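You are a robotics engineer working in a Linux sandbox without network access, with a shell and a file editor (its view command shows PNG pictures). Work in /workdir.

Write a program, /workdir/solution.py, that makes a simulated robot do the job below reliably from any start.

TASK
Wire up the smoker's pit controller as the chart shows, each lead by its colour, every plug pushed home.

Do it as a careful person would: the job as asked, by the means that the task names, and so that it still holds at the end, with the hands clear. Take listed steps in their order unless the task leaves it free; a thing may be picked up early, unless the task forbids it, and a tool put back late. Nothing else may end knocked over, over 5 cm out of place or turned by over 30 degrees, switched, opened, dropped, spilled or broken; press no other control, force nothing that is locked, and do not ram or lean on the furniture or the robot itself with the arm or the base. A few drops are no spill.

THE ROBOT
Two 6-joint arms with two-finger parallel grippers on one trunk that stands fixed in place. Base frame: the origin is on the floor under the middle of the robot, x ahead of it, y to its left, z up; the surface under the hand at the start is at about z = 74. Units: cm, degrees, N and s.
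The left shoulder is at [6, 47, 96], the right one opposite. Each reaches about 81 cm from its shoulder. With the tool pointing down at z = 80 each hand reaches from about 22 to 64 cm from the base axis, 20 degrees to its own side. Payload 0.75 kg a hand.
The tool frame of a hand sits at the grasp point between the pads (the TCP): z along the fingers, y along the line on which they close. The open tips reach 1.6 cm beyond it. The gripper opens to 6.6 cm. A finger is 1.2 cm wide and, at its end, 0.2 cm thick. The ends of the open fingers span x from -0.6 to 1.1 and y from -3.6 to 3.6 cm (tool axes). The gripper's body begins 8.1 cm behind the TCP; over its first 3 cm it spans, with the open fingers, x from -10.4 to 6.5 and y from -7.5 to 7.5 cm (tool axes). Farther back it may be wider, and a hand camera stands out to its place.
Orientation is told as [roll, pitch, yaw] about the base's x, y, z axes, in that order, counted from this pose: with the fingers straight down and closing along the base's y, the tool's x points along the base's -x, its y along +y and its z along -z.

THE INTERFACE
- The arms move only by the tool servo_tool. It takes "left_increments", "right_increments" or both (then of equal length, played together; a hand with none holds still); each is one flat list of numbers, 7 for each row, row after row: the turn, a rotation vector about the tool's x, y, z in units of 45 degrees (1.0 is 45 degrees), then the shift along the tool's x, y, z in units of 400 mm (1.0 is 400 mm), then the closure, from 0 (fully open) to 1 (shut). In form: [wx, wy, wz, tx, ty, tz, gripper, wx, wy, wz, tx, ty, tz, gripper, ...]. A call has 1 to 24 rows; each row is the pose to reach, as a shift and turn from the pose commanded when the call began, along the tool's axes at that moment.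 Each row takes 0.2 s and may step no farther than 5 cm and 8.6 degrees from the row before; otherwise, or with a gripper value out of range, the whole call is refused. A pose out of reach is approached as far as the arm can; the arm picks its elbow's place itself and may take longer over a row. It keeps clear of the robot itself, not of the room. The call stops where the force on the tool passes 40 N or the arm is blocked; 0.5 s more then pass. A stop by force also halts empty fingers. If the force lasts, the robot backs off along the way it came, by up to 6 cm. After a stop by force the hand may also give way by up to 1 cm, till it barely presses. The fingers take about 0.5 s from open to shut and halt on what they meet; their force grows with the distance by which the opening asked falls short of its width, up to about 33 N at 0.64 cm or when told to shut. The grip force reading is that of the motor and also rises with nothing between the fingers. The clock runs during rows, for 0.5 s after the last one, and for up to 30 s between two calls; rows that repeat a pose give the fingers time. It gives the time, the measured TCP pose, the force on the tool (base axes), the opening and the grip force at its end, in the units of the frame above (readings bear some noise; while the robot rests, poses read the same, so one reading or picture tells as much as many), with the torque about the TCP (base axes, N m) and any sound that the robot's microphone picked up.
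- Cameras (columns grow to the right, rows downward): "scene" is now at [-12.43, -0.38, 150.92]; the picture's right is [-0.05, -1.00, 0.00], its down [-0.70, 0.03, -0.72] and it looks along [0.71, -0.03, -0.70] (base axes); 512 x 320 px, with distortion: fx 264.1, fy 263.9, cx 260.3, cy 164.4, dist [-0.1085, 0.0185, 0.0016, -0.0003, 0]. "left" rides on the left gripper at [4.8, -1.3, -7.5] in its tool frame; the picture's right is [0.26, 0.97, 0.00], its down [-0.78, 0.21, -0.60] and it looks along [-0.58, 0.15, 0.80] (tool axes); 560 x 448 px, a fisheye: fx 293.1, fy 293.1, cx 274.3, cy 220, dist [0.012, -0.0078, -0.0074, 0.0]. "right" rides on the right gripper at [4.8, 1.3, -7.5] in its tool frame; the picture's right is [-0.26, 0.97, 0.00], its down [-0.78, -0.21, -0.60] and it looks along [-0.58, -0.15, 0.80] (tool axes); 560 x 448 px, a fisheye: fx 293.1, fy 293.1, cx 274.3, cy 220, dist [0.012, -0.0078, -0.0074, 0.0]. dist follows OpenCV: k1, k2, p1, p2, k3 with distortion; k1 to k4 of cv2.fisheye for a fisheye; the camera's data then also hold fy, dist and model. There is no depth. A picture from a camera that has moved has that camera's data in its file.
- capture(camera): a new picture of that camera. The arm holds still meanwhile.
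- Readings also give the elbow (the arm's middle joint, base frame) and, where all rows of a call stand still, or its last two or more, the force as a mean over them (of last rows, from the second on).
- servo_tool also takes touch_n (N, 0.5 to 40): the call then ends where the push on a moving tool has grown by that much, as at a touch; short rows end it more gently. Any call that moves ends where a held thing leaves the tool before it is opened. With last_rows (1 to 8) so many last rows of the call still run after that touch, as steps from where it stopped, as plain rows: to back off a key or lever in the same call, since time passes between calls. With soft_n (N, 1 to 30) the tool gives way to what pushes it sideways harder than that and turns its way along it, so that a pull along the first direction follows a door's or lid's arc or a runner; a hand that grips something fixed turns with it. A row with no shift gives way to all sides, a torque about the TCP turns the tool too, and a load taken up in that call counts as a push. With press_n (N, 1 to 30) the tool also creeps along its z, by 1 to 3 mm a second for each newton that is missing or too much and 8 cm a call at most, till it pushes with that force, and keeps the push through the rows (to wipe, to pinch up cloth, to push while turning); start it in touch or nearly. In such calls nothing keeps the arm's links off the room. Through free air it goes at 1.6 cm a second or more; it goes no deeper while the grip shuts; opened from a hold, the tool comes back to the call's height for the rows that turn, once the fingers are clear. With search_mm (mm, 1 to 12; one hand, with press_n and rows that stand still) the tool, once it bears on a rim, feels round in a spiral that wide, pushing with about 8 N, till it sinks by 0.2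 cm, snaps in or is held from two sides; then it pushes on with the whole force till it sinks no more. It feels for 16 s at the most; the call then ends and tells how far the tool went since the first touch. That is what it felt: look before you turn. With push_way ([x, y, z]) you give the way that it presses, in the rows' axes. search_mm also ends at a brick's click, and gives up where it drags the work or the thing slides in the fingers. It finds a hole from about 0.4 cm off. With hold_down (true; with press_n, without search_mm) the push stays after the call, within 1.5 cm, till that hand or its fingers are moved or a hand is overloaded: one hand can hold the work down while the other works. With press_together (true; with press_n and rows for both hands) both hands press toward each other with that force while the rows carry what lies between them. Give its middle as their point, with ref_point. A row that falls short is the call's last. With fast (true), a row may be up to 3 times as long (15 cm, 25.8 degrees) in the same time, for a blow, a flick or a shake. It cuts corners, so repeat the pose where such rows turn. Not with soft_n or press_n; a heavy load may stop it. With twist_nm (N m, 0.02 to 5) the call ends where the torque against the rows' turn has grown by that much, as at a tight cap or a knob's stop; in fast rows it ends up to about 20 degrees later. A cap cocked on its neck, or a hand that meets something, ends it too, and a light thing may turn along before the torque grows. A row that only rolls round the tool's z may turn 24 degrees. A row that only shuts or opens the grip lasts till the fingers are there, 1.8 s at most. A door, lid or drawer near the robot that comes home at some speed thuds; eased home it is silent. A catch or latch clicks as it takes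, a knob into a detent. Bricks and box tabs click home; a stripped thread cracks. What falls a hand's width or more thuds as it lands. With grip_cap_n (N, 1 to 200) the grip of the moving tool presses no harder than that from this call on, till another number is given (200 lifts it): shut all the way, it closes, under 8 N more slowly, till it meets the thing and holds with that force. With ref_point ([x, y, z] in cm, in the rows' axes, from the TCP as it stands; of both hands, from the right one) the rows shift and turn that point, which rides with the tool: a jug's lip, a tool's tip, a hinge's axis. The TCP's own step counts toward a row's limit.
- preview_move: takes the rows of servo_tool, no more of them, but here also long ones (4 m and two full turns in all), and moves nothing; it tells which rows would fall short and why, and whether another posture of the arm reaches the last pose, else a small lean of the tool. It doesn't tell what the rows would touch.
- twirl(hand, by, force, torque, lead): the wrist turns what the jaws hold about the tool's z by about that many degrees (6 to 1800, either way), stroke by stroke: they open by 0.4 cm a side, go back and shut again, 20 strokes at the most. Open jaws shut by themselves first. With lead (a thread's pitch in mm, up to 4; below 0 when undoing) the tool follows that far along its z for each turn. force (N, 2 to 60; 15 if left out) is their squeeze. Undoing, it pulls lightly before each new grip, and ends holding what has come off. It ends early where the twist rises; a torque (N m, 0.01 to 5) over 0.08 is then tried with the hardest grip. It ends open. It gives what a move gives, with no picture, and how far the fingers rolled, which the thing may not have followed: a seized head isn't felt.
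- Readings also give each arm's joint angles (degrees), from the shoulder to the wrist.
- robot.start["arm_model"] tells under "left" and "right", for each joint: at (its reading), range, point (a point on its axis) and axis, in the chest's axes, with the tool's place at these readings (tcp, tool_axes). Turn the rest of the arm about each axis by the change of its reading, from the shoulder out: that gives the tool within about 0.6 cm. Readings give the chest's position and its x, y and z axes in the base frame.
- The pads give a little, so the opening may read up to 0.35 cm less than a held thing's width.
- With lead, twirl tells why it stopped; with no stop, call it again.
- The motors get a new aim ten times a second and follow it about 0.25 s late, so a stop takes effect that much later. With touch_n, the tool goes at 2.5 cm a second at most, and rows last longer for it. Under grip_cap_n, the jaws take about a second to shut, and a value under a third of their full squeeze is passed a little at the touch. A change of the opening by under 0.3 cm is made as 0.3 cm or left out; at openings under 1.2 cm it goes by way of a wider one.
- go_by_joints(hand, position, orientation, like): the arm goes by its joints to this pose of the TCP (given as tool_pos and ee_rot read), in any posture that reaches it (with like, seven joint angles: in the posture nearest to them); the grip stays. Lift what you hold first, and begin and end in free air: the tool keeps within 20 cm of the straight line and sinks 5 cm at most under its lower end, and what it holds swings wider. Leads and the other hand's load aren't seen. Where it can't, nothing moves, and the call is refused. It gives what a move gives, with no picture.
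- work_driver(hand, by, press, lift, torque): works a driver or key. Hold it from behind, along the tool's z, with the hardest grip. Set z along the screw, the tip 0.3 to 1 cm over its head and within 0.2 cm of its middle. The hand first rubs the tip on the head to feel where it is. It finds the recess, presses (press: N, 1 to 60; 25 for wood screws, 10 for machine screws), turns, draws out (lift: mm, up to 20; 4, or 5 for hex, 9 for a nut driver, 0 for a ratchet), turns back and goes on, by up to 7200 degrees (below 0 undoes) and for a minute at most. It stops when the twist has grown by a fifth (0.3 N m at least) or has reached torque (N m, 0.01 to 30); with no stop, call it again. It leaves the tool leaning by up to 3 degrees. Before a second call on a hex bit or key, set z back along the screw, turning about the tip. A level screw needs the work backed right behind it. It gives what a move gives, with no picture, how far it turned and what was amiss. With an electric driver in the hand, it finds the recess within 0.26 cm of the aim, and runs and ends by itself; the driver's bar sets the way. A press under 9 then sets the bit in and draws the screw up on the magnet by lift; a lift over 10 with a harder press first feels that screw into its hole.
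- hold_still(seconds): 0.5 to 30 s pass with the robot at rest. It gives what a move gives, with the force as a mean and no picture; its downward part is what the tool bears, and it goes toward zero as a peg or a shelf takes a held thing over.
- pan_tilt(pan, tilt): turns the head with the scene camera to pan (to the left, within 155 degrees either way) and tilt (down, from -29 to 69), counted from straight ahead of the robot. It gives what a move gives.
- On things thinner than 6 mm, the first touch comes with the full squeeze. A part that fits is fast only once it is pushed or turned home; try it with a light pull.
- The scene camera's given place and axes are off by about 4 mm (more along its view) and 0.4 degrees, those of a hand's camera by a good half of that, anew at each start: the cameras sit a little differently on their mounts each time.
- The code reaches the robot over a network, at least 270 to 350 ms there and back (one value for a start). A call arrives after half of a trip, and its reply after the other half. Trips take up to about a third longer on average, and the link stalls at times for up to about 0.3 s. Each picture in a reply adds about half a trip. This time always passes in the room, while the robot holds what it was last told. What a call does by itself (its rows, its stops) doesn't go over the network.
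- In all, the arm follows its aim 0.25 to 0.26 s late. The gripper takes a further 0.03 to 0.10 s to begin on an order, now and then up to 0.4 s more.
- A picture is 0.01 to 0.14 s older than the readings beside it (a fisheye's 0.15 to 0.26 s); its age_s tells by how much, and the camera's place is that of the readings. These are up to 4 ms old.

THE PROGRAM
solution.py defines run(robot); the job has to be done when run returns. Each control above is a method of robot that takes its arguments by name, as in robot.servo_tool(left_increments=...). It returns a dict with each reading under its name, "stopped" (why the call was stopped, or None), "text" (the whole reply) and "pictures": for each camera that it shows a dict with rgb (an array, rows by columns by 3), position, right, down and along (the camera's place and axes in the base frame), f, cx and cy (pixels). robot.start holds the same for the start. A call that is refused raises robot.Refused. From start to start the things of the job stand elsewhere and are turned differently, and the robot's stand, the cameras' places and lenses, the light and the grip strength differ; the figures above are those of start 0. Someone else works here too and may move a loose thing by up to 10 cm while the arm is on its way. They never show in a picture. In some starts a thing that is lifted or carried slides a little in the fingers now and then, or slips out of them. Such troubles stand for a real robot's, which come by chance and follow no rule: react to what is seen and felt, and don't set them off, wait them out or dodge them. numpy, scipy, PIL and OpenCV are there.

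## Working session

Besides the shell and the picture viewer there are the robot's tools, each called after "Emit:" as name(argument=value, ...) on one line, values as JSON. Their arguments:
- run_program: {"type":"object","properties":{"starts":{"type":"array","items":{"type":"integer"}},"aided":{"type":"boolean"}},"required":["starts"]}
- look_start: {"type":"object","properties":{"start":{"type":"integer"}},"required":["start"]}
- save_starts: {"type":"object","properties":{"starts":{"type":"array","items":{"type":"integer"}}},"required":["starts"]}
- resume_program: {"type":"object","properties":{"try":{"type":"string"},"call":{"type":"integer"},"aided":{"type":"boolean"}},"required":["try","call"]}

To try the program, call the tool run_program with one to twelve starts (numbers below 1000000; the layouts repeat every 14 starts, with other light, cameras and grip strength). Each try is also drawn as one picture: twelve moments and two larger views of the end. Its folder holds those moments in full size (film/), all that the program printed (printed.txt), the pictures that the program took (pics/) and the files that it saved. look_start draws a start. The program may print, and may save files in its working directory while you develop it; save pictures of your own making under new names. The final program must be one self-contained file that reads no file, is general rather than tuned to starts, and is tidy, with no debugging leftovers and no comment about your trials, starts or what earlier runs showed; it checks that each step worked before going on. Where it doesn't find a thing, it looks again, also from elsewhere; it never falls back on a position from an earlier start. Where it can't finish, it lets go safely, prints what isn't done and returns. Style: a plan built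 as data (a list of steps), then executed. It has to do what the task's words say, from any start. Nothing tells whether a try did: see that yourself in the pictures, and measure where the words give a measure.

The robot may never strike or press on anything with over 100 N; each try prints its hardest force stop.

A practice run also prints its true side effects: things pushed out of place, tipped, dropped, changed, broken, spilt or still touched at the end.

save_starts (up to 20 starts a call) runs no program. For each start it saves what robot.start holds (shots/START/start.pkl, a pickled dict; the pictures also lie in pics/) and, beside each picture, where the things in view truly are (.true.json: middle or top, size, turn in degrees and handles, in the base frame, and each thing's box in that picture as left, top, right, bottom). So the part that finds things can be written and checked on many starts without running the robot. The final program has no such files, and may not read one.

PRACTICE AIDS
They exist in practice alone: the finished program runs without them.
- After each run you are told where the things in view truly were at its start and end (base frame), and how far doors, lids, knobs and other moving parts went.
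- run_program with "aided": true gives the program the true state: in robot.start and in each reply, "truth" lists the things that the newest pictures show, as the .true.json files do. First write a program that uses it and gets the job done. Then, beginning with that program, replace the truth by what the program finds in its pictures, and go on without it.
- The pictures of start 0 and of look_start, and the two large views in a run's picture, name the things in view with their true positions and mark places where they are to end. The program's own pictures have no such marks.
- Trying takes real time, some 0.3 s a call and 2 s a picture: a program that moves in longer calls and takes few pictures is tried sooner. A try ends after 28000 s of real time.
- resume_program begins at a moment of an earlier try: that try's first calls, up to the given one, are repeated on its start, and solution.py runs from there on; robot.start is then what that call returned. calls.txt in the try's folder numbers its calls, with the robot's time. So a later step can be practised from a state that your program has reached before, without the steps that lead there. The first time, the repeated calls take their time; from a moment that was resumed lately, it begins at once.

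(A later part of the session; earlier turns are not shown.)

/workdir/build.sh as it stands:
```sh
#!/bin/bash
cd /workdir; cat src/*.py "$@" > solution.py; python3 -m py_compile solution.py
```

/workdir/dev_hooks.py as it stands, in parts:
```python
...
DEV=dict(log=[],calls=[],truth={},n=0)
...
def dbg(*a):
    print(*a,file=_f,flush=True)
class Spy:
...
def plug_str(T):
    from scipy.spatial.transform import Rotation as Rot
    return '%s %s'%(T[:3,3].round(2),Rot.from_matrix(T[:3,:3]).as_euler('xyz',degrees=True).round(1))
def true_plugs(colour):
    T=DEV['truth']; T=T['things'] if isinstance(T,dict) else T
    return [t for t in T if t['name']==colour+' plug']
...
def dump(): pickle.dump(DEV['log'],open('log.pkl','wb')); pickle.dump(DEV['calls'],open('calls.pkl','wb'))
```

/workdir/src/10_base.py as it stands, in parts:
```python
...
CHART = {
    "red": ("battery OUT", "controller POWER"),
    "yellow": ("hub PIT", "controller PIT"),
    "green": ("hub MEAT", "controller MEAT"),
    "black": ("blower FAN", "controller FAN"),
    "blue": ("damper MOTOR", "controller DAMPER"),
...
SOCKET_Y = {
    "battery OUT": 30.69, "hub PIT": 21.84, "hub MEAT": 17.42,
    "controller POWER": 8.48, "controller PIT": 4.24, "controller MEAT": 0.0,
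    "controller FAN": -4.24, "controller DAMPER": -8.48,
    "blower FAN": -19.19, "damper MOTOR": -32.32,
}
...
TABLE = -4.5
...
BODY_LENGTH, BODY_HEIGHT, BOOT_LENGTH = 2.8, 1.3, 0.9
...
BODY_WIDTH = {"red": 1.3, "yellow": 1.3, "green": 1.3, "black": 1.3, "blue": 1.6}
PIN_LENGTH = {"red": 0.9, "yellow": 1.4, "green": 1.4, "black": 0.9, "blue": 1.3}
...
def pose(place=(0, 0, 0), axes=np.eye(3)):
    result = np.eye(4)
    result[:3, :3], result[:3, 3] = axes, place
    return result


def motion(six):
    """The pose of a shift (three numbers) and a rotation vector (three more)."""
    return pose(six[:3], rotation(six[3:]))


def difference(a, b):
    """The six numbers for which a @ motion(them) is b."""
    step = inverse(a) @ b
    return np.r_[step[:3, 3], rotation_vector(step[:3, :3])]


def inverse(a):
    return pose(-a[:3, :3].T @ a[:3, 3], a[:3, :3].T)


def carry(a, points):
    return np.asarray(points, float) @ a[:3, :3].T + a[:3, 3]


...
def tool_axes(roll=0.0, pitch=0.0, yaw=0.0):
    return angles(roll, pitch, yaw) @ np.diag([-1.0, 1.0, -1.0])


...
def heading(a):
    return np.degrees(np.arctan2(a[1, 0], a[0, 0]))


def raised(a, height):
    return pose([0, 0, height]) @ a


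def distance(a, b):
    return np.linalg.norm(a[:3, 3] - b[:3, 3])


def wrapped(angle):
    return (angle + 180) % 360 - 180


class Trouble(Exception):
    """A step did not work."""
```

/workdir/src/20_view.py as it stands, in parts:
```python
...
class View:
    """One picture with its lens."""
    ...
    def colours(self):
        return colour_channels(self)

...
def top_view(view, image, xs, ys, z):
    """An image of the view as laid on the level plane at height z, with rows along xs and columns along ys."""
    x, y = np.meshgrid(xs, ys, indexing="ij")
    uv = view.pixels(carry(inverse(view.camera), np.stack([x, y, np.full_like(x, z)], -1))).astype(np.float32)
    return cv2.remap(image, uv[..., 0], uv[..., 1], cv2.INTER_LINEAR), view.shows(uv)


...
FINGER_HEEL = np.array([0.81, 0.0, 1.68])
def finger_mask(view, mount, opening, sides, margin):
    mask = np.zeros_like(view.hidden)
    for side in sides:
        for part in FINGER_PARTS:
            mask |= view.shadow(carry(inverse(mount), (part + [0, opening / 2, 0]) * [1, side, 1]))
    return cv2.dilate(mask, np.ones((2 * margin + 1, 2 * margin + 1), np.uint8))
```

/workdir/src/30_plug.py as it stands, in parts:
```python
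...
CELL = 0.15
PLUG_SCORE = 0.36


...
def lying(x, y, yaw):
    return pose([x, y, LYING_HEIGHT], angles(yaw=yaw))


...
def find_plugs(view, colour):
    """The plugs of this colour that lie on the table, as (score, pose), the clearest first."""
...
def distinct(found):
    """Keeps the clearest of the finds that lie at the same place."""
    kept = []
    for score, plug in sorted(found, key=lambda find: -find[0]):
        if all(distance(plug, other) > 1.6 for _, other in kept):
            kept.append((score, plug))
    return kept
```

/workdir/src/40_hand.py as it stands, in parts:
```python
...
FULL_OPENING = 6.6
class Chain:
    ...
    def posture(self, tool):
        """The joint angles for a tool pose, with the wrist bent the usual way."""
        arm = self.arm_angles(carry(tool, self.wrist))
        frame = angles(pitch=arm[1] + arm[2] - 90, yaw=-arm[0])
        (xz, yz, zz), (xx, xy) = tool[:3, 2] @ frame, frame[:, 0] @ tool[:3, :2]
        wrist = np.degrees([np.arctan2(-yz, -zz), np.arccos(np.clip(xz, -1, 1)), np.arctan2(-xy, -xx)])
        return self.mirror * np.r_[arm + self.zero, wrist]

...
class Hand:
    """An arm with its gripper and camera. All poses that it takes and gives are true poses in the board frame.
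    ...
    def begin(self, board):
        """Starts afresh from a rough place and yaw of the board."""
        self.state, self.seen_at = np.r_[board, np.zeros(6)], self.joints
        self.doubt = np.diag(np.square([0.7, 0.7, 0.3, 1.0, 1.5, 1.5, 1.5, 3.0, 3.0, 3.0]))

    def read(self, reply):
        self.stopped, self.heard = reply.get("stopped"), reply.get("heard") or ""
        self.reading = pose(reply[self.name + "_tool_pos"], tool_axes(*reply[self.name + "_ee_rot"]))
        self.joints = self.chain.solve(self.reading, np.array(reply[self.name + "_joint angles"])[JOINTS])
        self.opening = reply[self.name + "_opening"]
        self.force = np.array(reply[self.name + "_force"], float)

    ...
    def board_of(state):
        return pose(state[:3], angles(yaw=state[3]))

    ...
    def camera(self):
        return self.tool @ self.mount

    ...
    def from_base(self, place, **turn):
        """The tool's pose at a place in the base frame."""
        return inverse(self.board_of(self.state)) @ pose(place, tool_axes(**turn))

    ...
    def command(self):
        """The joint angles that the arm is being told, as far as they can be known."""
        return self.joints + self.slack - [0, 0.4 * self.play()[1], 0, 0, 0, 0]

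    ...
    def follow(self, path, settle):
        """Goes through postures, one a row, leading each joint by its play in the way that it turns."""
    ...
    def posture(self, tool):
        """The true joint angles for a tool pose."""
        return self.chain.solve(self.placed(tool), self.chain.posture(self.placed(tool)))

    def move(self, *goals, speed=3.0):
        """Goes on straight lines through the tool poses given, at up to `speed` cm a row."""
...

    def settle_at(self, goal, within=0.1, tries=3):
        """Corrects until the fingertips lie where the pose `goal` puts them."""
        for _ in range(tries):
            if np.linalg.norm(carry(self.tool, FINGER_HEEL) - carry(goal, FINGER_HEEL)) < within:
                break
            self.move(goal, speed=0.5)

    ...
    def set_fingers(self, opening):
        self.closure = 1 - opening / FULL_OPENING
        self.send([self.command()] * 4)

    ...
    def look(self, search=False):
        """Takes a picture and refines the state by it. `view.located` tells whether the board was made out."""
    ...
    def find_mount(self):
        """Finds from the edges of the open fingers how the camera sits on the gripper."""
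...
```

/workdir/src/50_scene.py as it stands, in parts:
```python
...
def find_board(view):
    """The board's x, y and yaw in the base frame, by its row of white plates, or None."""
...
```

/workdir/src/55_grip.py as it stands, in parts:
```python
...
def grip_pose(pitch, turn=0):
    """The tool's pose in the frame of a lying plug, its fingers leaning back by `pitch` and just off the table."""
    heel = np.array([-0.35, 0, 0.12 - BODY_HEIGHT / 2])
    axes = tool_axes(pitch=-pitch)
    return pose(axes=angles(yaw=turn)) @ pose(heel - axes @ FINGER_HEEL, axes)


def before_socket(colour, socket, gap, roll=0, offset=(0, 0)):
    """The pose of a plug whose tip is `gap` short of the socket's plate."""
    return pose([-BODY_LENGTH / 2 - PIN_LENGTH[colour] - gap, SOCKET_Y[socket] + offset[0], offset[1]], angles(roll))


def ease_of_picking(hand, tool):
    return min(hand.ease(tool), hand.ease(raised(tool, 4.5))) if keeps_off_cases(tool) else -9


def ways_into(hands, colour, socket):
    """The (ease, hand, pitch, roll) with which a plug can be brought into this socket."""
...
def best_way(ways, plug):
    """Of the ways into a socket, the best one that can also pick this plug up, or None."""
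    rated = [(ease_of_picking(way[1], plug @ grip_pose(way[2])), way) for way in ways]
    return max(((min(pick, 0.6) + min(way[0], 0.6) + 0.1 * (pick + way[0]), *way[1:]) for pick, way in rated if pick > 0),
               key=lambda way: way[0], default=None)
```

```bash
cd /workdir && cat > src/60_job.py <<'E'

# ---------------------------------------------------------------- the job

STATIONS = (36, 20, 7, -7, -20, -36)
MAP_XS, MAP_YS = np.arange(-31, -0.6, 0.25), np.arange(-62, 62, 0.25)
AIMS = [(0, 0), (0, 0.2), (0, -0.2), (0.2, 0), (-0.2, 0)]
PUSHES = (6, 12, 17, 22, 26, 30)
UNLOADED = np.array([0.0, 0.0, 2.0])
LEAD_REACH = 37


class Job:
    def __init__(self, robot):
        self.robot = robot
        self.hands = {name: Hand(robot, name) for name in ("left", "right")}
        self.parked = set()
        self.board = None
        self.seated = set()
        self.last_seen = {colour: [] for colour in CHART}
        self.leads = {colour: np.zeros((len(MAP_XS), len(MAP_YS)), bool) for colour in CHART}

    # getting about

    def travel(self, hand, *goals):
        """Takes a hand to the poses given by way of free air, with the other arm out of the way."""
        for other in self.hands.values():
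            if other is not hand:
                self.park(other)
        self.parked.discard(hand)
        hand.move(self.aloft(hand.tool), self.aloft(goals[0]), *goals)

    @staticmethod
    def aloft(tool):
        lowest = carry(tool, GRIPPER)
        over_cases = lowest[lowest[:, 0] + min(0, -8 - tool[0, 3]) > -1.5, 2]
        return pose([min(0, -8 - tool[0, 3]), 0, max(0, 5 - tool[2, 3], *(11 - over_cases))]) @ tool

    def park(self, hand):
        if hand not in self.parked:
            hand.move(self.aloft(hand.tool), hand.from_base([30, 46 * hand.side, 96]), speed=4)
            self.parked.add(hand)

    # finding things

    def find_the_board(self):
        for hand in self.hands.values():
            hand.move(hand.from_base([30, 46 * hand.side, 96]), speed=4)
            self.parked.add(hand)
        for pan, tilt in ((0, 50), (0, 42), (10, 56), (-10, 46)):
            self.robot.pan_tilt(pan=pan, tilt=tilt)
            self.board = find_board(View(self.robot.capture(camera="scene")["pictures"]["scene"]))
            if self.board is not None:
                return
        raise Trouble("the board was not found")

    def calibrate(self, name):
        """Learns how the camera sits on the hand, and how far the arm's readings are off."""
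        hand = self.hands[name]
        hand.begin(self.board)
        for x, y, pitch in ((32, 36, 25), (34, 22, 25), (36, 44, 20)):
            self.travel(hand, hand.from_base([x, y * hand.side, 90], pitch=pitch))
            if hand.find_mount():
                break
        for x, y, z in ((33, 12, 98), (35, 20, 94), (36, 6, 93), (32, 26, 97)):
            hand.begin(self.board)
            self.travel(hand, hand.from_base([x, y * hand.side, z]))
            view = hand.look(search=True)
            if view.located and all(self.look_at_board(hand, *spot) for spot in ((10, 10, 30), (16, -15, 20), (26, 0, 25))):
                for station in (36, 14):
                    view = self.survey(station * hand.side)
                    for colour in CHART:
                        self.last_seen[colour] += [plug for score, plug in find_plugs(view, colour) if score > CLEAR_SCORE]
                return
        raise Trouble(f"the {name} hand does not make out the board")

    def look_at_board(self, hand, y, yaw, pitch):
        hand.move(pose([-13, y * hand.side, 6], tool_axes(pitch=-pitch, yaw=yaw * hand.side)))
        return hand.look().located or hand.look(search=True).located

    def survey(self, y, x=32):
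        """Looks down on the table from one station and notes where the leads lie."""
        hand = self.hands["left" if y > 0 else "right"]
        hand.closure = 0
        self.travel(hand, hand.from_base([x, y, 98]))
        view = hand.look()
        for colour, cells in self.leads.items():
            lead, shown = top_view(view, view.colours[colour], MAP_XS, MAP_YS, TABLE + 0.25)
            shown &= np.abs(MAP_YS - view.camera[1, 3]) < 30
            cells[shown] = lead[shown] > 0.4
        return view

    def locate(self, colour, socket, mistaken):
        """The loose plug that suits this socket: the left plug for the left socket, so that the lead is not twisted."""
        free = [name for name in CHART[colour] if name not in self.seated]
        likely = np.mean([plug[1, 3] for plug in self.last_seen[colour]] or [SOCKET_Y[socket]]) + self.board[1]
        found = []
        for y in sorted(STATIONS, key=lambda y: abs(y - likely)):
            found = distinct(found + [(score, plug) for score, plug in find_plugs(self.survey(y), colour)
                                      if score > CLEAR_SCORE or all(distance(plug, other) > 2 for other in mistaken)])
            if sum(score > CLEAR_SCORE for score, _ in found) >= len(free):
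                break
        if not found:
            raise Trouble(f"no loose {colour} plug is to be seen")
        plugs = sorted((plug for _, plug in found[:len(free)]), key=lambda plug: plug[1, 3])
        plug = plugs.pop(-1 if SOCKET_Y[socket] == max(SOCKET_Y[name] for name in free) else 0)
        self.last_seen[colour] = plugs or [plug]
        return plug

    # handling a plug

    def hover(self, hand, colour, plug, grip):
        """Brings the fingers over a plug. Gives the plug as seen from there, or None if there is none."""
        hand.closure = 1 - (BODY_WIDTH[colour] + 1.3) / FULL_OPENING
        self.travel(hand, raised(plug @ grip, 4.5))
        view = hand.look()
        seen = min((other for _, other in find_plugs(view, colour)), key=lambda other: distance(other, plug), default=None)
        if seen is None or distance(seen, plug) > 6:
            return None
        return self.measure_lying(view, colour, seen, (10, 6, 4, 2))

    @staticmethod
    def measure_lying(view, colour, plug, reaches):
        plug, fit = fit_plug(view, colour, plug, [0.4, 0.4, 0.05, 1, 1, 6], reaches)
        if fit.share < 0.35:
            raise Trouble(f"the {colour} plug is not where it was")
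        return lying(*plug[:2, 3], heading(plug))

    def pick(self, hand, colour, plug, grip):
        """Grips the plug that the hand hovers over and lifts it. Gives its pose in the tool's frame."""
        hand.move(raised(plug @ grip, 2.2), speed=1)
        plug = self.measure_lying(hand.look(), colour, plug, (7, 4, 2))
        hand.move(raised(plug @ grip, 0.5), speed=0.8)
        hand.move(plug @ grip, speed=0.3)
        hand.settle_at(plug @ grip)
        held = inverse(hand.tool) @ plug
        hand.set_fingers(0)
        self.check_grip(hand, colour)
        held = inverse(grip) @ motion(difference(inverse(grip), held) * [1, 0, 1, 0, 1, 0])
        hand.move(raised(hand.tool, 4), speed=1.5)
        return held

    @staticmethod
    def check_grip(hand, colour):
        if not -0.3 < hand.opening - BODY_WIDTH[colour] < 0.08:
            raise Trouble(f"the fingers do not hold the {colour} plug")

    def held_pose(self, hand, colour, held):
        """Looks whether the plug has slid in the fingers, and gives its pose in the tool's frame."""
        view = hand.look()
        self.check_grip(hand, colour)
        near_finger = finger_mask(view, hand.mount, hand.opening, (-hand.side,), 1)
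        fits = [fit_plug(view, colour, hand.tool @ held, spread, reaches, near_finger)
                for spread, reaches in (([0.12, 0.05, 0.06, 0.5, 0.6, 0.7], (6, 4, 2)),
                                        ([0.5, 0.05, 0.3, 0.5, 8, 0.7], (20, 14, 9, 6, 4, 2)))]
        firm, loose = (len(fit.matched) for _, fit in fits)
        return inverse(hand.tool) @ fits[loose > 1.25 * firm + 3][0]

    def lay_down(self, hand, held, spot):
        """Lays the plug on the table, coming along its heading so that the cord trails behind it."""
        self.travel(hand, spot @ pose([-5, 0, 3]) @ inverse(held))
        hand.move(raised(spot, 1) @ inverse(held), speed=1.5)
        hand.move(raised(spot, 0.05) @ inverse(held), speed=0.5)
        self.let_go(hand)

    @staticmethod
    def let_go(hand):
        hand.set_fingers(max(hand.opening + 1.3, 2.6))
        hand.move(hand.tool @ pose([0, 0, -5]), speed=1.5)

    def free_spot(self, hand, colour, plug, grip, ways):
        """A place to lay the plug, clear of the other leads, from where it can be taken into its socket."""
        others = np.any([cells for name, cells in self.leads.items() if name != colour], 0)
        room = cv2.distanceTransform((~others).astype(np.uint8), cv2.DIST_L2, 3) * 0.25
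        ends = [SOCKET_Y[name] for name in CHART[colour] if name in self.seated]
        best = (-np.inf, None)
        for x in np.arange(-23, -7, 1.5):
            for y in np.arange(-40, 40.1, 1.5):
                for yaw in (-30, 0, 30):
                    spot = lying(x, y, yaw)
                    cells = (carry(spot, np.outer([-2, -1, 0, 1, 2, 3], [1, 0, 0]))[:, :2] - [MAP_XS[0], MAP_YS[0]]) / 0.25
                    worth = min(room[tuple(cells.astype(int).T)].min(), 3) - 0.03 * distance(spot, plug)
                    if worth + 2.8 < best[0] or distance(spot, plug) < 4 or any(np.hypot(x, y - end) > LEAD_REACH for end in ends):
                        continue
                    if min(ease_of_picking(hand, spot @ grip), hand.ease(spot @ pose([-5, 0, 3]) @ grip)) > 0:
                        way = best_way(ways, spot)
                        if way and worth + 2 * way[0] > best[0]:
                            best = (worth + 2 * way[0], spot)
        return best[1]

    def any_grip(self, plug):
        """The hand and grip with which a plug is best taken up in order to lay it down elsewhere."""
        options = [(ease_of_picking(hand, plug @ grip_pose(pitch, turn)), hand, pitch, turn)
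                   for hand in self.hands.values() for pitch in range(2, 43, 4) for turn in (0, 180)]
        options = [(min(ease, 0.7) - 0.01 * abs(pitch - 26) - turn / 180, hand, grip_pose(pitch, turn))
                   for ease, hand, pitch, turn in options if ease > 0]
        return [option[1:] for option in sorted(options, key=lambda option: -option[0])]

    # plugging in

    def tip_depth(self, hand, colour, held):
        return carry(hand.tool @ held, [BODY_LENGTH / 2 + PIN_LENGTH[colour], 0, 0])[0]

    def push_home(self, hand, colour, held, free_force):
        """Pushes straight, harder and harder, until the plug snaps in. Then takes the load off."""
        snapped = "snap" in hand.heard
        for push in PUSHES:
            if snapped or hand.stopped or (push > 12 and self.tip_depth(hand, colour, held) < 0.2):
                break
            hand.bear(free_force - [push, 0, 0])
            snapped = "snap" in hand.heard
        for _ in range(3):
            if np.linalg.norm(hand.force - UNLOADED) > 5:
                hand.bear(UNLOADED)
        hand.slack = np.zeros(6)
        return snapped

    def insert(self, hand, colour, socket, held, roll):
        def tool(gap, aim=(0, 0)):
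            return before_socket(colour, socket, gap, roll, aim) @ inverse(held)

        self.travel(hand, raised(tool(4), 1), tool(3))
        for aim in AIMS:
            held = self.held_pose(hand, colour, held)
            hand.move(tool(2, aim), speed=0.5)
            held = self.held_pose(hand, colour, held)
            forces = []
            for gap in (1.4, 1.0, 0.7, 0.4, 0.15, -0.1, -0.35):
                hand.step_to(tool(gap, aim))
                forces.append(hand.force)
            if self.push_home(hand, colour, held, np.mean(forces[1:5], 0)):
                self.let_go(hand)
                return
            hand.move(pose([-1.2, 0, 0]) @ hand.tool, tool(3), speed=0.5)
        raise Trouble(f"the {colour} plug does not go into {socket}")

    def is_home(self, hand, colour, socket):
        """Whether a picture shows a plug of this colour right up against the socket."""
        view = hand.look()
        home = before_socket(colour, socket, -PIN_LENGTH[colour])
        plug, fit = fit_plug(view, colour, home, [0.3, 0.03, 0.03, 10, 1, 1], (9, 6, 4, 2))
        return fit.share > 0.4 and plug[0, 3] > home[0, 3] - 0.3

    def plug_in(self, colour, socket):
        ways = ways_into(self.hands.values(), colour, socket)
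        plug, mistaken = None, []
        for _ in range(10):
            hand = held = None
            try:
                if plug is None:
                    plug = self.locate(colour, socket, mistaken)
                way = best_way(ways, plug)
                if way:
                    hand, grip, spot = way[1], grip_pose(way[2]), None
                else:
                    for hand, grip in self.any_grip(plug):
                        spot = self.free_spot(hand, colour, plug, grip, ways)
                        if spot is not None:
                            break
                    else:
                        raise Trouble(f"the {colour} plug is out of reach")
                expected, plug = plug, self.hover(hand, colour, plug, grip)
                if plug is None:
                    mistaken.append(expected)
                    continue
                if distance(plug, expected) > 1.5 or abs(wrapped(heading(plug) - heading(expected))) > 20:
                    continue
                held = self.pick(hand, colour, plug, grip)
                if spot is not None:
                    self.lay_down(hand, held, spot)
                    plug = spot
                    continue
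                self.insert(hand, colour, socket, held, way[3])
                self.is_home(hand, colour, socket)
                self.seated.add(socket)
                return
            except Trouble as trouble:
                print(f"{trouble}; trying again")
                plug = None
                if hand:
                    self.recover(hand, colour, held)
        raise Trouble(f"the {colour} lead could not be plugged into {socket}")

    def recover(self, hand, colour, held):
        """Lays down what the hand may still hold, and lifts the hand clear."""
        if held is not None and hand.opening > 0.8:
            plug = hand.tool @ held
            self.lay_down(hand, held, lying(min(plug[0, 3], -12), plug[1, 3], 0))
        else:
            self.let_go(hand)

    def rest(self):
        for hand in self.hands.values():
            self.park(hand)


PLAN = [
    (Job.find_the_board,),
    (Job.calibrate, "left"),
    (Job.calibrate, "right"),
    *[(Job.plug_in, colour, socket) for colour in ("blue", "red", "yellow", "green", "black") for socket in CHART[colour]],
    (Job.rest,),
]


def run(robot):
    job = Job(robot)
    for step, *details in PLAN:
        try:
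            step(job, *details)
        except Trouble as trouble:
            print("Not done:", trouble)
E
python3 - <<'E'
p='/workdir/src/30_plug.py';s=open(p).read()
s=s.replace("PLUG_SCORE = 0.36\n","PLUG_SCORE, CLEAR_SCORE = 0.36, 0.5\n")
open(p,'w').write(s)
p='/workdir/src/40_hand.py';s=open(p).read()
s=s.replace('''    def settle_at(self''','''    def step_to(self, goal):
        """Makes one small step."""
        self.follow([self.posture(goal) - self.state[4:]], 2)

    def settle_at(self''')
s=s.replace("self.move(goal, speed=0.5)","self.step_to(goal)")
open(p,'w').write(s)
E
cat > dev_job.py <<'E'

def true_near(hand,colour,P,r=4):
    """true plug pose (board frame of the hand) nearest P"""
    if not DEV['truth']: return None
    B=hand.board_of(hand.state);p=carry(B,P[:3,3]);T=true_plugs(colour)
    if not T: return None
    t=min(T,key=lambda t:np.linalg.norm(t['centre']-p))
    return (t['centre'],wrapped(t['yaw']+90),t['tilt'],'mine',p.round(1).tolist())
def show(a):
    if isinstance(a,Hand): return a.name
    if isinstance(a,np.ndarray) and a.shape==(4,4): return plug_str(a)
    if isinstance(a,(list,tuple)): return '['+' '.join(show(x) for x in a[:4])+']'
    if isinstance(a,View): return 'view'
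    return str(a)
def trace(cls,name,args=True):
    f=getattr(cls,name); static=isinstance(cls.__dict__[name],staticmethod)
    def g(*a,**k):
        t0=_time.process_time()
        if args: dbg('#%d t=%.0f %s(%s)'%(DEV['n'],DEV['spy'].t,name,', '.join(show(x) for x in (a if static else a[1:]))))
        try: r=f(*a,**k)
        except Trouble as e: dbg('   !! %s: %s'%(name,e)); raise
        if r is not None: dbg('   -> %s %s cpu %.1f'%(name,show(r),_time.process_time()-t0))
        return r
    setattr(cls,name,staticmethod(g) if static else g)
for n in 'find_the_board calibrate survey locate hover pick lay_down insert plug_in recover is_home push_home'.split(): trace(Job,n)
for n in 'free_spot held_pose'.split(): trace(Job,n,False)
_fp=fit_plug
def fit_plug(view,colour,expected,spread,reaches,hidden=None):
    P,f=_fp(view,colour,expected,spread,reaches,hidden)
    dbg('     fit',colour,f.values,'%d/%d'%(len(f.matched),f.expected),plug_str(P),true_near(DEV['hand'],colour,P))
    DEV['log'][-1].setdefault('fits',[]).append((colour,P,expected))
    return P,f
_send=Hand.send
def send(self,postures):
    DEV['hand']=self;q0=self.joints;c0=self.command();f0=self.force
    _send(self,postures)
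    DEV.setdefault('sends',[]).append((DEV['n'],self.name,q0,c0,postures[-1],self.joints,f0,self.force))
Hand.send=send
_bear=Hand.bear
def bear(self,force):
    _bear(self,force);j,c,held,s=DEV['ins']
    dbg('     #%d bear'%DEV['n'],np.array(force),'->',self.force,'tip',carry(self.tool@held,[1.4+PIN_LENGTH[c],0,0])-[0,SOCKET_Y[s],0],self.heard)
Hand.bear=bear
_step=Hand.step_to
def step_to(self,goal):
    _step(self,goal);dbg('     #%d step err'%DEV['n'],carry(self.tool,FINGER_HEEL)-carry(goal,FINGER_HEEL),self.force,self.heard)
Hand.step_to=step_to
_ph=Job.push_home
def push_home(self,hand,colour,held,*a):
    DEV['ins']=(self,colour,held,DEV['socket']);return _ph(self,hand,colour,held,*a)
Job.push_home=push_home
_ins=Job.insert
def insert(self,hand,colour,socket,*a):
    DEV['socket']=socket;return _ins(self,hand,colour,socket,*a)
Job.insert=insert
_cg=Job.check_grip
def check_grip(hand,colour):
    dbg('     opening',hand.opening,'joints',hand.joints);return _cg(hand,colour)
Job.check_grip=staticmethod(check_grip)
PLAN=[(getattr(Job,s[0].__name__),*s[1:]) for s in PLAN]
_run=run
def run(robot):
    robot=DEV['spy']=Spy(robot)
    try: _run(robot)
    finally:
        dump();pickle.dump(DEV.get('sends'),open('sends.pkl','wb'));dbg('END t=%.0f calls=%d cpu=%.0f'%(robot.t,robot.calls,_time.process_time()))
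E
./build.sh dev_hooks.py dev_job.py
```

```text
(no output)
```

Emit:
run_program(starts=[2,7], aided=true)

```text
start 2: the program crashed; ended at 765 s after 415 calls; force stops 7, the hardest at 40 N; side effects: none; picture: runs/011_start2/film.png
truly, at the start (base frame, cm): yellow lead middle [29.9, 23.2, 74.4]; yellow plug middle [37.6, 33.8, 74.6], turned -59.0 degrees; yellow plug middle [42.8, 25.3, 74.6], turned -59.0 degrees; red lead middle [29.5, 15.4, 74.3]; red plug middle [41.7, 19.9, 74.7], turned -94.0 degrees; red plug middle [41.0, 9.8, 74.6], turned -92.0 degrees; blue lead middle [27.4, -5.2, 74.3]; blue plug middle [37.6, 3.0, 74.6], turned -74.0 degrees; blue plug middle [40.4, -6.6, 74.6], turned -74.0 degrees; green lead middle [28.0, -22.4, 74.3]; green plug middle [39.3, -15.7, 74.6], turned -82.0 degrees; green plug middle [40.7, -25.6, 74.6], turned -82.0 degrees; black lead middle [29.7, -42.1, 74.3]; black plug middle [39.6, -33.8, 74.6], turned -73.0 degrees; black plug middle [42.6, -43.4, 74.6], turned -73.0 degrees; wiring chart middle [73.3, -9.1, 91.8], turned -87.0 degrees
truly, at the end (base frame, cm): yellow lead middle [33.9, 4.9, 77.8]; yellow plug middle [47.8, 16.7, 78.5], turned -89.0 degrees; yellow plug middle [36.4, -0.8, 75.3], turned -103.0 degrees; red lead middle [36.7, 10.4, 78.6]; red plug middle [40.5, 2.2, 74.6], turned -117.0 degrees; blue lead middle [36.8, -25.3, 76.1]; blue plug middle [47.8, -13.4, 78.5], turned -90.0 degrees; blue plug middle [47.8, -37.0, 78.5], turned -90.0 degrees; green lead middle [28.0, -22.4, 74.3]; green plug middle [39.3, -15.7, 74.6], turned -81.0 degrees; green plug middle [40.7, -25.6, 74.6], turned -82.0 degrees; black lead middle [29.7, -42.1,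 74.3]; black plug middle [39.6, -33.8, 74.6], turned -73.0 degrees; black plug middle [42.6, -43.4, 74.6], turned -73.0 degrees; wiring chart middle [73.3, -9.1, 91.8], turned -87.0 degrees
the fingers do not hold the yellow plug; trying again
the yellow plug does not go into controller PIT; trying again
Traceback (most recent call last):
  File "solution.py", line 1226, in run
    try: _run(robot)
         ~~~~^^^^^^^
  File "solution.py", line 1120, in run
    step(job, *details)
    ~~~~^^^^^^^^^^^^^^^
  File "solution.py", line 1182, in g
    try: r=f(*a,**k)
           ~^^^^^^^^
  File "solution.py", line 1072, in plug_in
    expected, plug = plug, self.hover(hand, colour, plug, grip)
                           ~~~~~~~~~~^^^^^^^^^^^^^^^^^^^^^^^^^^
  File "solution.py", line 1182, in g
    try: r=f(*a,**k)
           ~^^^^^^^^
  File "solution.py", line 925, in hover
    self.travel(hand, raised(plug @ grip, 4.5))
    ~~~~~~~~~~~^^^^^^^^^^^^^^^^^^^^^^^^^^^^^^^^
  File "solution.py", line 839, in travel
    self.park(other)
    ~~~~~~~~~^^^^^^^
  File "solution.py", line 851, in park
    hand.move(self.aloft(hand.tool), hand.from_base([30, 46 * hand.side, 96]), speed=4)
    ~~~~~~~~~^^^^^^^^^^^^^^^^^^^^^^^^^^^^^^^^^^^^^^^^^^^^^^^^^^^^^^^^^^^^^^^^^^^^^^^^^^
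  File "solution.py", line 652, in move
    self.follow([joints - self.state[4:] for joints in path], 2)
    ~~~~~~~~~~~^^^^^^^^^^^^^^^^^^^^^^^^^^^^^^^^^^^^^^^^^^^^^^^^^
  File "solution.py", line 627, in follow
    self.send(postures + postures[-1:] * (0 if len(path) else settle))
    ~~~~~~~~~^^^^^^^^^^^^^^^^^^^^^^^^^^^^^^^^^^^^^^^^^^^^^^^^^^^^^^^^^
  File "solution.py", line 1198, in send
    _send(self,postures)
    ~~~~~^^^^^^^^^^^^^^^
  File "solution.py", line 614, in send
    self.read(self.robot.servo_tool(**{self.name + "_increments": np.ravel(rows).tolist()}))
              ~~~~~~~~~~~~~~~~~~~~~^^^^^^^^^^^^^^^^^^^^^^^^^^^^^^^^^^^^^^^^^^^^^^^^^^^^^^^^
  File "solution.py", line 1137, in f
    o=v(**kw); s.calls+=1; DEV['n']=s.calls
Refused: row 1 steps farther than a row can; nothing moved

start 7: the program crashed; ended at 882 s after 434 calls; force stops 4, the hardest at 40 N; side effects: none; picture: runs/011_start7/film.png
truly, at the start (base frame, cm): yellow lead middle [34.3, 34.4, 74.3]; yellow plug middle [44.6, 42.6, 74.6], turned -74.0 degrees; yellow plug middle [47.3, 32.9, 74.6], turned -74.0 degrees; red lead middle [25.3, 11.2, 74.2]; red plug middle [38.2, 10.0, 74.6], turned -117.0 degrees; red plug middle [33.4, 1.0, 74.7], turned -123.0 degrees; blue lead middle [29.2, -1.6, 74.4]; blue plug middle [41.0, 5.0, 74.6], turned -79.0 degrees; blue plug middle [41.5, -5.1, 74.6], turned -86.0 degrees; green lead middle [25.3, -12.4, 74.2]; green plug middle [37.6, -9.0, 74.7], turned -102.0 degrees; green plug middle [36.9, -19.5, 74.6], turned -101.0 degrees; black lead middle [28.7, -26.3, 74.3]; black plug middle [41.7, -26.2, 74.6], turned -115.0 degrees; black plug middle [37.7, -35.3, 74.6], turned -114.0 degrees
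truly, at the end (base frame, cm): yellow lead middle [44.8, 9.5, 77.3]; yellow plug middle [52.8, 21.7, 78.5], turned -89.0 degrees; yellow plug middle [52.8, 4.3, 78.5], turned -92.0 degrees; red lead middle [41.7, 18.9, 75.8]; red plug middle [52.6, 30.5, 78.4], turned -90.0 degrees; red plug middle [52.5, 8.4, 78.5], turned -90.0 degrees; blue lead middle [39.9, -18.0, 75.2]; blue plug middle [45.2, -0.6, 74.7], turned -49.0 degrees; blue plug middle [52.8, -32.0, 78.5], turned -91.0 degrees; green lead middle [34.2, -16.1, 74.7]; green plug middle [43.0, -29.7, 74.7], turned -139.0 degrees; green plug middle [39.0, -8.9, 74.8], turned -56.0 degrees; black lead middle [31.4, -19.2, 74.5]; black plug middle [44.2, -14.8, 74.8], turned -134.0 degrees; black plug middle [37.8, -35.0, 74.6], turned -136.0 degrees; wiring chart middle [77.4, -5.5, 91.8], turned -87.0 degrees
ug is not where it was; trying again
the fingers do not hold the blue plug; trying again
the blue plug is not where it was; trying again
the fingers do not hold the blue plug; trying again
the blue plug is not where it was; trying again
Not done: the blue lead could not be plugged into controller DAMPER
Traceback (most recent call last):
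  File "solution.py", line 1226, in run
    try: _run(robot)
         ~~~~^^^^^^^
  File "solution.py", line 1120, in run
    step(job, *details)
    ~~~~^^^^^^^^^^^^^^^
  File "solution.py", line 1182, in g
    try: r=f(*a,**k)
           ~^^^^^^^^
  File "solution.py", line 1072, in plug_in
    expected, plug = plug, self.hover(hand, colour, plug, grip)
                           ~~~~~~~~~~^^^^^^^^^^^^^^^^^^^^^^^^^^
  File "solution.py", line 1182, in g
    try: r=f(*a,**k)
           ~^^^^^^^^
  File "solution.py", line 925, in hover
    self.travel(hand, raised(plug @ grip, 4.5))
    ~~~~~~~~~~~^^^^^^^^^^^^^^^^^^^^^^^^^^^^^^^^
  File "solution.py", line 839, in travel
    self.park(other)
    ~~~~~~~~~^^^^^^^
  File "solution.py", line 851, in park
    hand.move(self.aloft(hand.tool), hand.from_base([30, 46 * hand.side, 96]), speed=4)
    ~~~~~~~~~^^^^^^^^^^^^^^^^^^^^^^^^^^^^^^^^^^^^^^^^^^^^^^^^^^^^^^^^^^^^^^^^^^^^^^^^^^
  File "solution.py", line 652, in move
    self.follow([joints - self.state[4:] for joints in path], 2)
    ~~~~~~~~~~~^^^^^^^^^^^^^^^^^^^^^^^^^^^^^^^^^^^^^^^^^^^^^^^^^
  File "solution.py", line 627, in follow
    self.send(postures + postures[-1:] * (0 if len(path) else settle))
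    ~~~~~~~~~^^^^^^^^^^^^^^^^^^^^^^^^^^^^^^^^^^^^^^^^^^^^^^^^^^^^^^^^^
  File "solution.py", line 1198, in send
    _send(self,postures)
    ~~~~~^^^^^^^^^^^^^^^
  File "solution.py", line 614, in send
    self.read(self.robot.servo_tool(**{self.name + "_increments": np.ravel(rows).tolist()}))
              ~~~~~~~~~~~~~~~~~~~~~^^^^^^^^^^^^^^^^^^^^^^^^^^^^^^^^^^^^^^^^^^^^^^^^^^^^^^^^
  File "solution.py", line 1137, in f
    o=v(**kw); s.calls+=1; DEV['n']=s.calls
Refused: row 1 steps farther than a row can; nothing moved
```

```bash
cd /workdir; grep -v "look \(left\|right\)" runs/011_start2/dbg.txt | cut -c1-200 | sed -n 14,150p
```

```text
#33 t=66 survey(-7)
   -> survey view cpu 0.3
   -> locate [-8.85 -1.69 -3.85] [ 0.  0. 12.] cpu 0.4
#35 t=70 hover(right, blue, [-8.85 -1.69 -3.85] [ 0.  0. 12.], [-0.1   0.    1.32] [180.  18. 180.])
     fit blue [ 0.21  0.02 -0.14 -1.52  1.05  4.16] 60/72 [-8.77 -1.69 -3.99] [-1.5  1.1 16.1] ([40.4, -6.6, 74.6], 16.0, 90, 'mine', [41.1, -6.6, 74.3])
   -> hover [-8.77 -1.69 -3.85] [ 0.   0.  16.1] cpu 0.3
#37 t=74 pick(right, blue, [-8.77 -1.69 -3.85] [ 0.   0.  16.1], [-0.1   0.    1.32] [180.  18. 180.])
     fit blue [ 0.06  0.02 -0.16 -0.98  1.39 -0.58] 81/83 [-8.72 -1.66 -4.01] [-1.   1.4 15.6] ([40.4, -6.6, 74.6], 16.0, 90, 'mine', [41.1, -6.5, 74.3])
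     #42 step err [-0.2  -0.01 -0.1 ] [ -9.3 -12.    5.2] 
     #43 step err [ 0.03 -0.03 -0.04] [-6.3 -9.1  2. ] 
     opening 1.48 joints [ 53.58  43.96  84.68 -19.29  40.35  45.81]
   -> pick [0.32 0.   1.24] [180.  -17.9 180. ] cpu 0.3
#45 t=90 insert(right, blue, damper MOTOR, [0.32 0.   1.24] [180.  -17.9 180. ], 0)
     opening 1.48 joints [ 17.67  18.17 124.71 -14.    21.58  23.82]
     fit blue [-0.03 -0.05 -0.13  0.11  0.58 -0.93] 59/73 [ -5.9  -32.18  -0.01] [ 1.   0.6 -0.9] ([43.3, -36.9, 78.5], 0.0, 94, 'mine', [44.0, -37.0, 78.3])
     fit blue [ 0.03 -0.06 -0.19  0.13  0.42 -1.23] 70/73 [ -5.84 -32.2   -0.07] [ 1.   0.5 -1.2] ([43.3, -36.9, 78.5], 0.0, 94, 'mine', [44.0, -37.1, 78.2])
   -> held_pose [ 0.39 -0.05  1.36] [ 179.8  -18.5 -179. ] cpu 0.1
     opening 1.48 joints [ 17.3   19.06 122.66 -15.29  22.46  23.38]
     fit blue [ 0.01 -0.   -0.02 -0.06  0.12 -0.05] 63/73 [ -4.74 -32.38   0.16] [-0.   0.2 -0. ] ([44.5, -37.1, 78.7], 1.0, 95, 'mine', [45.1, -37.2, 78.4])
     fit blue [ 0.02 -0.   -0.03 -0.06  0.26 -0.1 ] 64/73 [ -4.73 -32.38   0.16] [-0.   0.3 -0.1] ([44.5, -37.1, 78.7], 1.0, 95, 'mine', [45.1, -37.2, 78.4])
   -> held_pose [ 0.39 -0.05  1.38] [ 179.7  -18.6 -179. ] cpu 0.2
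     #50 step err [ 0.07  0.05 -0.03] [-10.8  -2.5   2. ] 
     #51 step err [-0.09  0.01 -0.04] [-10.9  -3.6   2.6] 
     #52 step err [0.   0.05 0.  ] [-11.6  -2.3   2.5] 
     #53 step err [-0.02 -0.02  0.04] [-11.   -2.    2.2] 
     #54 step err [-0.01  0.05 -0.08] [-10.1  -3.7   2.7] 
     #55 step err [-0.08 -0.01  0.02] [-12.6  -4.1   1.4] 
     #56 step err [-0.11 -0.1  -0.25] [-11.7  -2.6   3.5] 
#56 t=108 push_home(right, blue, [ 0.39 -0.05  1.38] [ 179.7  -18.6 -179. ], [-10.9  -2.9   2.5])
     #57 bear [-16.9  -2.9   2.5] -> [-10.1  -0.9  -2.4] tip [ 0.32 -0.1  -0.27] 
     #58 bear [-22.9  -2.9   2.5] -> [-15.1  -2.   -3.9] tip [ 0.63 -0.09 -0.2 ] 
     #59 bear [-27.9  -2.9   2.5] -> [-25.6  -2.7   2. ] tip [ 0.66 -0.08 -0.21] 
     #60 bear [-32.9  -2.9   2.5] -> [-31.6  -2.6  -1.5] tip [ 0.73 -0.08 -0.19] 
     #61 bear [-36.9  -2.9   2.5] -> [-32.3  -0.9   4. ] tip [ 0.76 -0.08 -0.2 ] 
     #62 bear [-40.9  -2.9   2.5] -> [-32.5  -2.6  -2.6] tip [ 0.89 -0.05 -0.13] 
   #63 ['heard: snap']
     #63 bear [0. 0. 2.] -> [-10.8  -3.8  17. ] tip [ 1.29 -0.11 -0.03] snap
     #64 bear [0. 0. 2.] -> [-4.9  0.   0.2] tip [ 1.27 -0.08 -0.04] 
     #65 bear [0. 0. 2.] -> [1.  2.  5.1] tip [ 1.27 -0.09 -0.02] 
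   -> push_home False cpu 0.1
   #66 ['heard: pop']
     opening 1.48 joints [ 17.82  19.45 124.96 -16.52  21.48  25.09]
     fit blue [ 0.02 -0.01 -0.15 -0.03  0.77  0.47] 69/73 [ -6.28 -32.53  -1.11] [-0.5  2.5  0.5] ([42.8, -37.2, 77.5], 1.0, 90, 'mine', [43.6, -37.4, 77.1])
     fit blue [ 0.02 -0.01 -0.14 -0.13  2.01  0.19] 70/73 [ -6.28 -32.53  -1.09] [-0.6  3.7  0.2] ([42.8, -37.2, 77.5], 1.0, 90, 'mine', [43.6, -37.4, 77.2])
   -> held_pose [ 0.41 -0.05  1.54] [ 179.9  -19.4 -179.5] cpu 0.2
     opening 1.48 joints [ 17.47  18.72 123.3  -17.43  21.68  26.33]
     fit blue [ 0.02 -0.02 -0.01  0.08  0.24 -0.51] 68/72 [ -4.72 -32.48   0.09] [ 0.   0.4 -0.8] ([44.4, -37.1, 78.7], 0.0, 92, 'mine', [45.1, -37.3, 78.3])
     fit blue [-0.   -0.01  0.03  0.    1.39 -0.65] 68/71 [ -4.75 -32.47   0.12] [-0.1  1.6 -1. ] ([44.4, -37.1, 78.7], 0.0, 92, 'mine', [45.1, -37.3, 78.4])
   -> held_pose [ 0.4  -0.08  1.55] [ 179.8  -19.6 -178.9] cpu 0.2
     #70 step err [-0.03 -0.    0.26] [-9.  -2.7  0.6] 
     #71 step err [0.13 0.04 0.29] [-10.4  -3.2   2.2] 
     #72 step err [-0.02 -0.11 -0.07] [-9.2 -3.   3.1] 
     #73 step err [-0.03  0.01  0.03] [-10.1  -2.1   3.5] 
     #74 step err [-0.   -0.04 -0.  ] [-9.3 -3.4  2.8] 
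     #75 step err [-0.01  0.13  0.  ] [-11.3  -2.5   2.5] 
     #76 step err [-0.19 -0.03 -0.14] [-11.7  -3.8   1.6] 
#76 t=143 push_home(right, blue, [ 0.4  -0.08  1.55] [ 179.8  -19.6 -178.9], [-9.75 -2.93  2.9 ])
     #77 bear [-15.75  -2.93   2.9 ] -> [-11.6   0.2   1.8] tip [ 0.19 -0.03 -0.02] 
     #78 bear [-21.75  -2.93   2.9 ] -> [-14.8   0.2  -1.4] tip [ 0.21 -0.04 -0.03] 
     #79 bear [-26.75  -2.93   2.9 ] -> [-22.5  -3.6  -1.5] tip [ 0.24 -0.03 -0.05] 
     #80 bear [-31.75  -2.93   2.9 ] -> [-20.1  -4.2  -4.1] tip [ 0.71 -0.06 -0.  ] 
     #81 bear [-35.75  -2.93   2.9 ] -> [-25.3  -1.   -1. ] tip [ 0.95 -0.06 -0.03] 
     #82 bear [-39.75  -2.93   2.9 ] -> [-33.7  -1.3  -3.1] tip [ 1.05 -0.08 -0.04] 
   #83 ['heard: snap']
     #83 bear [0. 0. 2.] -> [-13.2  -1.9  19.2] tip [ 1.38 -0.13 -0.26] snap
     #84 bear [0. 0. 2.] -> [ 2.2  1.3 -1.6] tip [ 1.36 -0.11 -0.28] 
   -> push_home False cpu 0.1
   #85 ['heard: pop']
     opening 1.48 joints [ 18.36  17.75 125.66 -19.55  20.52  28.62]
     fit blue [-0.06  0.02  0.04  0.12 -0.01  0.6 ] 70/74 [ -5.89 -32.32  -0.05] [-0.1  0.4  0.3] ([43.2, -37.0, 78.6], 1.0, 93, 'mine', [44.0, -37.2, 78.2])
     fit blue [-0.09  0.03  0.08 -0.03  0.81  0.55] 70/73 [ -5.93 -32.31  -0.01] [-0.3  1.2  0.3] ([43.2, -37.0, 78.6], 1.0, 93, 'mine', [43.9, -37.2, 78.2])
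   -> held_pose [ 0.43 -0.06  1.5 ] [-179.9  -19.6 -179.5] cpu 0.2
     opening 1.48 joints [ 17.59  18.59 123.27 -18.68  21.46  27.44]
     fit blue [-0.02  0.01  0.01 -0.02 -0.03  0.18] 70/73 [ -4.6  -32.44   0.29] [-0.1 -0.2  0.1] ([44.5, -37.1, 78.9], 1.0, 93, 'mine', [45.3, -37.3, 78.5])
     fit blue [-0.02  0.01  0.02 -0.04  0.05  0.18] 71/73 [ -4.61 -32.44   0.29] [-0.1 -0.1  0.1] ([44.5, -37.1, 78.9], 1.0, 93, 'mine', [45.2, -37.3, 78.5])
   -> held_pose [ 0.45 -0.05  1.48] [-179.9  -19.6 -179.7] cpu 0.2
     #89 step err [-0.11  0.02 -0.06] [-9.6 -2.   4.6] 
     #90 step err [ 0.05  0.02 -0.01] [-12.1  -3.8   2. ] 
     #91 step err [-0.08  0.01 -0.02] [-10.7  -2.9   2.6] 
     #92 step err [ 0.03 -0.06 -0.01] [-10.6  -2.9   2.1] 
     #93 step err [ 0.06 -0.05  0.01] [-11.5  -3.2   2.6] 
     #94 step err [0.04 0.08 0.04] [-11.9  -2.9   4.1] 
     #95 step err [-0.07 -0.08 -0.07] [-11.6  -2.9   4.5] 
#95 t=175 push_home(right, blue, [ 0.45 -0.05  1.48] [-179.9  -19.6 -179.7], [-11.22  -3.2    2.32])
     #96 bear [-17.23  -3.2    2.32] -> [-9.8 -2.4 -4.5] tip [ 0.35 -0.07 -0.23] 
     #97 bear [-23.23  -3.2    2.32] -> [-18.2  -2.6  -1.9] tip [ 0.53 -0.05 -0.23] 
     #98 bear [-28.23  -3.2    2.32] -> [-14.4  -1.3   1. ] tip [ 0.98 -0.03 -0.13] 
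     #99 bear [-33.23  -3.2    2.32] -> [-21.8  -1.   -9.9] tip [ 1.27 -0.04 -0.  ] 
   #100 ['heard: snap']
     #100 bear [-37.23  -3.2    2.32] -> [-33.   -4.   -0.6] tip [ 1.53 -0.03  0.03] snap
     #101 bear [0. 0. 2.] -> [-16.6  -2.1  20.1] tip [ 1.5  -0.07 -0.16] 
     #102 bear [0. 0. 2.] -> [0.3 1.6 3.5] tip [ 1.47 -0.06 -0.17] 
   -> push_home True cpu 0.0
#104 t=193 is_home(right, blue, damper MOTOR)
     fit blue [-0.04  0.02 -0.03 -6.01  1.11 -0.16] 50/65 [ -1.44 -32.3   -0.03] [-6.   1.1 -0.2] ([47.8, -37.0, 78.4], 0.0, 92, 'mine', [48.4, -37.2, 78.2])
   -> is_home True cpu 0.1
#105 t=193 plug_in(blue, controller DAMPER)
#105 t=193 locate(blue, controller DAMPER, [])
#105 t=193 survey(7)
   -> survey view cpu 0.2
   -> locate [-12.3    1.43  -3.85] [ 0.  0. 84.] cpu 0.3
#108 t=201 hover(right, blue, [-12.3    1.43  -3.85] [ 0.  0. 84.], [-0.49  0.    1.33] [180.  30. 180.])
     fit blue [ 0.28 -0.13 -0.15  0.06  2.14 -6.72] 66/68 [-12.17   1.61  -4.  ] [-0.1  2.1 77.3] ([37.0, -3.4, 74.6], 78.0, 90, 'mine', [37.9, -3.2, 74.2])
   -> hover [-12.17   1.61  -3.85] [ 0.   0.  77.3] cpu 0.3
#112 t=213 pick(right, blue, [-12.17   1.61  -3.85] [ 0.   0.  77.3], [-0.49  0.    1.33] [180.  30. 180.])
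     fit blue [ 0.08 -0.   -0.19 -0.65  1.72 -0.42] 76/78 [-12.15   1.69  -4.04] [-0.7  1.7 76.9] ([37.0, -3.4, 74.6], 78.0, 90, 'mine', [37.9, -3.1, 74.2])
     #117 step err [-0.01 -0.05  0.02] [-8.5 -8.9  5.2] 
     opening 1.48 joints [ 49.43  40.81  95.63  37.38  22.94 -66.77]
   -> pick [0.21 0.   1.43] [180.  -29.9 180. ] cpu 0.3
#119 t=227 insert(right, blue, controller DAMPER, [0.21 0.   1.43] [180.  -29.9 180. ], 0)
     opening 1.48 joints [ 51.02  33.55  98.66 -44.29  36.18  79.47]
     fit blue [-0.26 -0.03  0.05 -0.21 -0.85 -0.32] 58/62 [-5.52 -8.09  0.8 ] [ 0.8 -1.6 -0.4] ([43.6, -13.0, 79.3], 0.0, 95, 'mine', [44.5, -12.9, 79.1])
     fit blue [-0.24 -0.04  0.01 -0.11 -2.94  0.15] 64/65 [-5.51 -8.1   0.77] [ 0.9 -3.7  0. ] ([43.6, -13.0, 79.3], 0.0, 95, 'mine', [44.5, -12.9, 79.0])
   -> held_pose [ 0.41 -0.03  1.26] [ 179.6  -29.  -179.6] cpu 0.2
     opening 1.48 joints [ 49.41  35.01  96.92 -41.5   36.01  75.41]
     fit blue [-0.02 -0.   -0.   -0.18 -0.51  0.04] 65/65 [-4.61 -8.48  0.1 ] [ 0.2 -0.7 -0.3] ([44.5, -13.4, 78.6], 0.0, 94, 'mine', [45.4, -13.3, 78.4])
     fit blue [ 0.03 -0.01 -0.06 -0.07 -2.2   0.31] 64/65 [-4.55 -8.49  0.04] [ 0.3 -2.4  0. ] ([44.5, -13.4, 78.6], 0.0, 94, 'mine', [45.5, -13.3, 78.3])
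   -> held_pose [ 0.43 -0.03  1.26] [ 179.4  -28.5 -179.7] cpu 0.2
     #124 step err [-0.08  0.11  0.1 ] [-9.4 -9.9  2.4] 
     #125 step err [0.   0.03 0.04] [-8.8 -9.6  2. ] 
     #126 step err [0.11 0.04 0.05] [-6.5 -6.1  3.7] 
     #127 step err [ 0.06 -0.14 -0.06] [-8.1 -9.2  3.9] 
     #128 step err [-0.08  0.04 -0.03] [-8.9 -9.3  3.3] 
     #129 step err [-0.08  0.14 -0.01] [-11.1 -12.    3.1] 
     #130 step err [-0.33  0.15 -0.05] [-13.2  -8.9   4.3] 
#130 t=246 push_home(right, blue, [ 0.43 -0.03  1.26] [ 179.4  -28.5 -179.7], [-8.07 -8.55  3.22])
     #131 bear [-14.07  -8.55   3.22] -> [-9.1 -2.7  3.3] tip [ 0.01  0.16 -0.05] 
     #132 bear [-20.07  -8.55   3.22] -> [-18.6  -8.9  -0.5] tip [ 0.01  0.19 -0.07] 
     #133 bear [0. 0. 2.] -> [-0.7 -0.4  3.9] tip [ 0.02 -0.13 -0.75] 
   -> push_home False cpu 0.0
     opening 1.48 joints [ 50.08  36.03  97.97 -40.49  36.33  75.14]
     fit blue [-0.02 -0.   -0.01 -0.2  -0.06 -0.19] 63/65 [-5.9  -8.92 -1.43] [-1.5  1.1 -0.4] ([43.3, -13.8, 77.1], 0.0, 92, 'mine', [44.1, -13.7, 76.8])
     fit blue [-0.02 -0.   -0.01 -0.18 -0.19 -0.16] 63/65 [-5.9  -8.92 -1.43] [-1.5  1.  -0.4] ([43.3, -13.8, 77.1], 0.0, 92, 'mine', [44.1, -13.7, 76.8])
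   -> held_pose [ 0.46 -0.04  1.25] [ 179.2  -28.5 -179.5] cpu 0.2
     opening 1.48 joints [ 49.07  34.9   96.9  -39.28  36.17  72.91]
     fit blue [-0.    0.    0.02 -0.07 -0.33  0.1 ] 64/65 [-4.8  -8.66  0.01] [-0.2  0.  -0.1] ([44.4, -13.5, 78.5], 0.0, 93, 'mine', [45.2, -13.5, 78.3])
     fit blue [ 0.01  0.    0.    0.01 -0.89  0.19] 64/65 [-4.79 -8.66 -0.01] [-0.1 -0.5  0. ] ([44.4, -13.5, 78.5], 0.0, 93, 'mine', [45.2, -13.5, 78.3])
```

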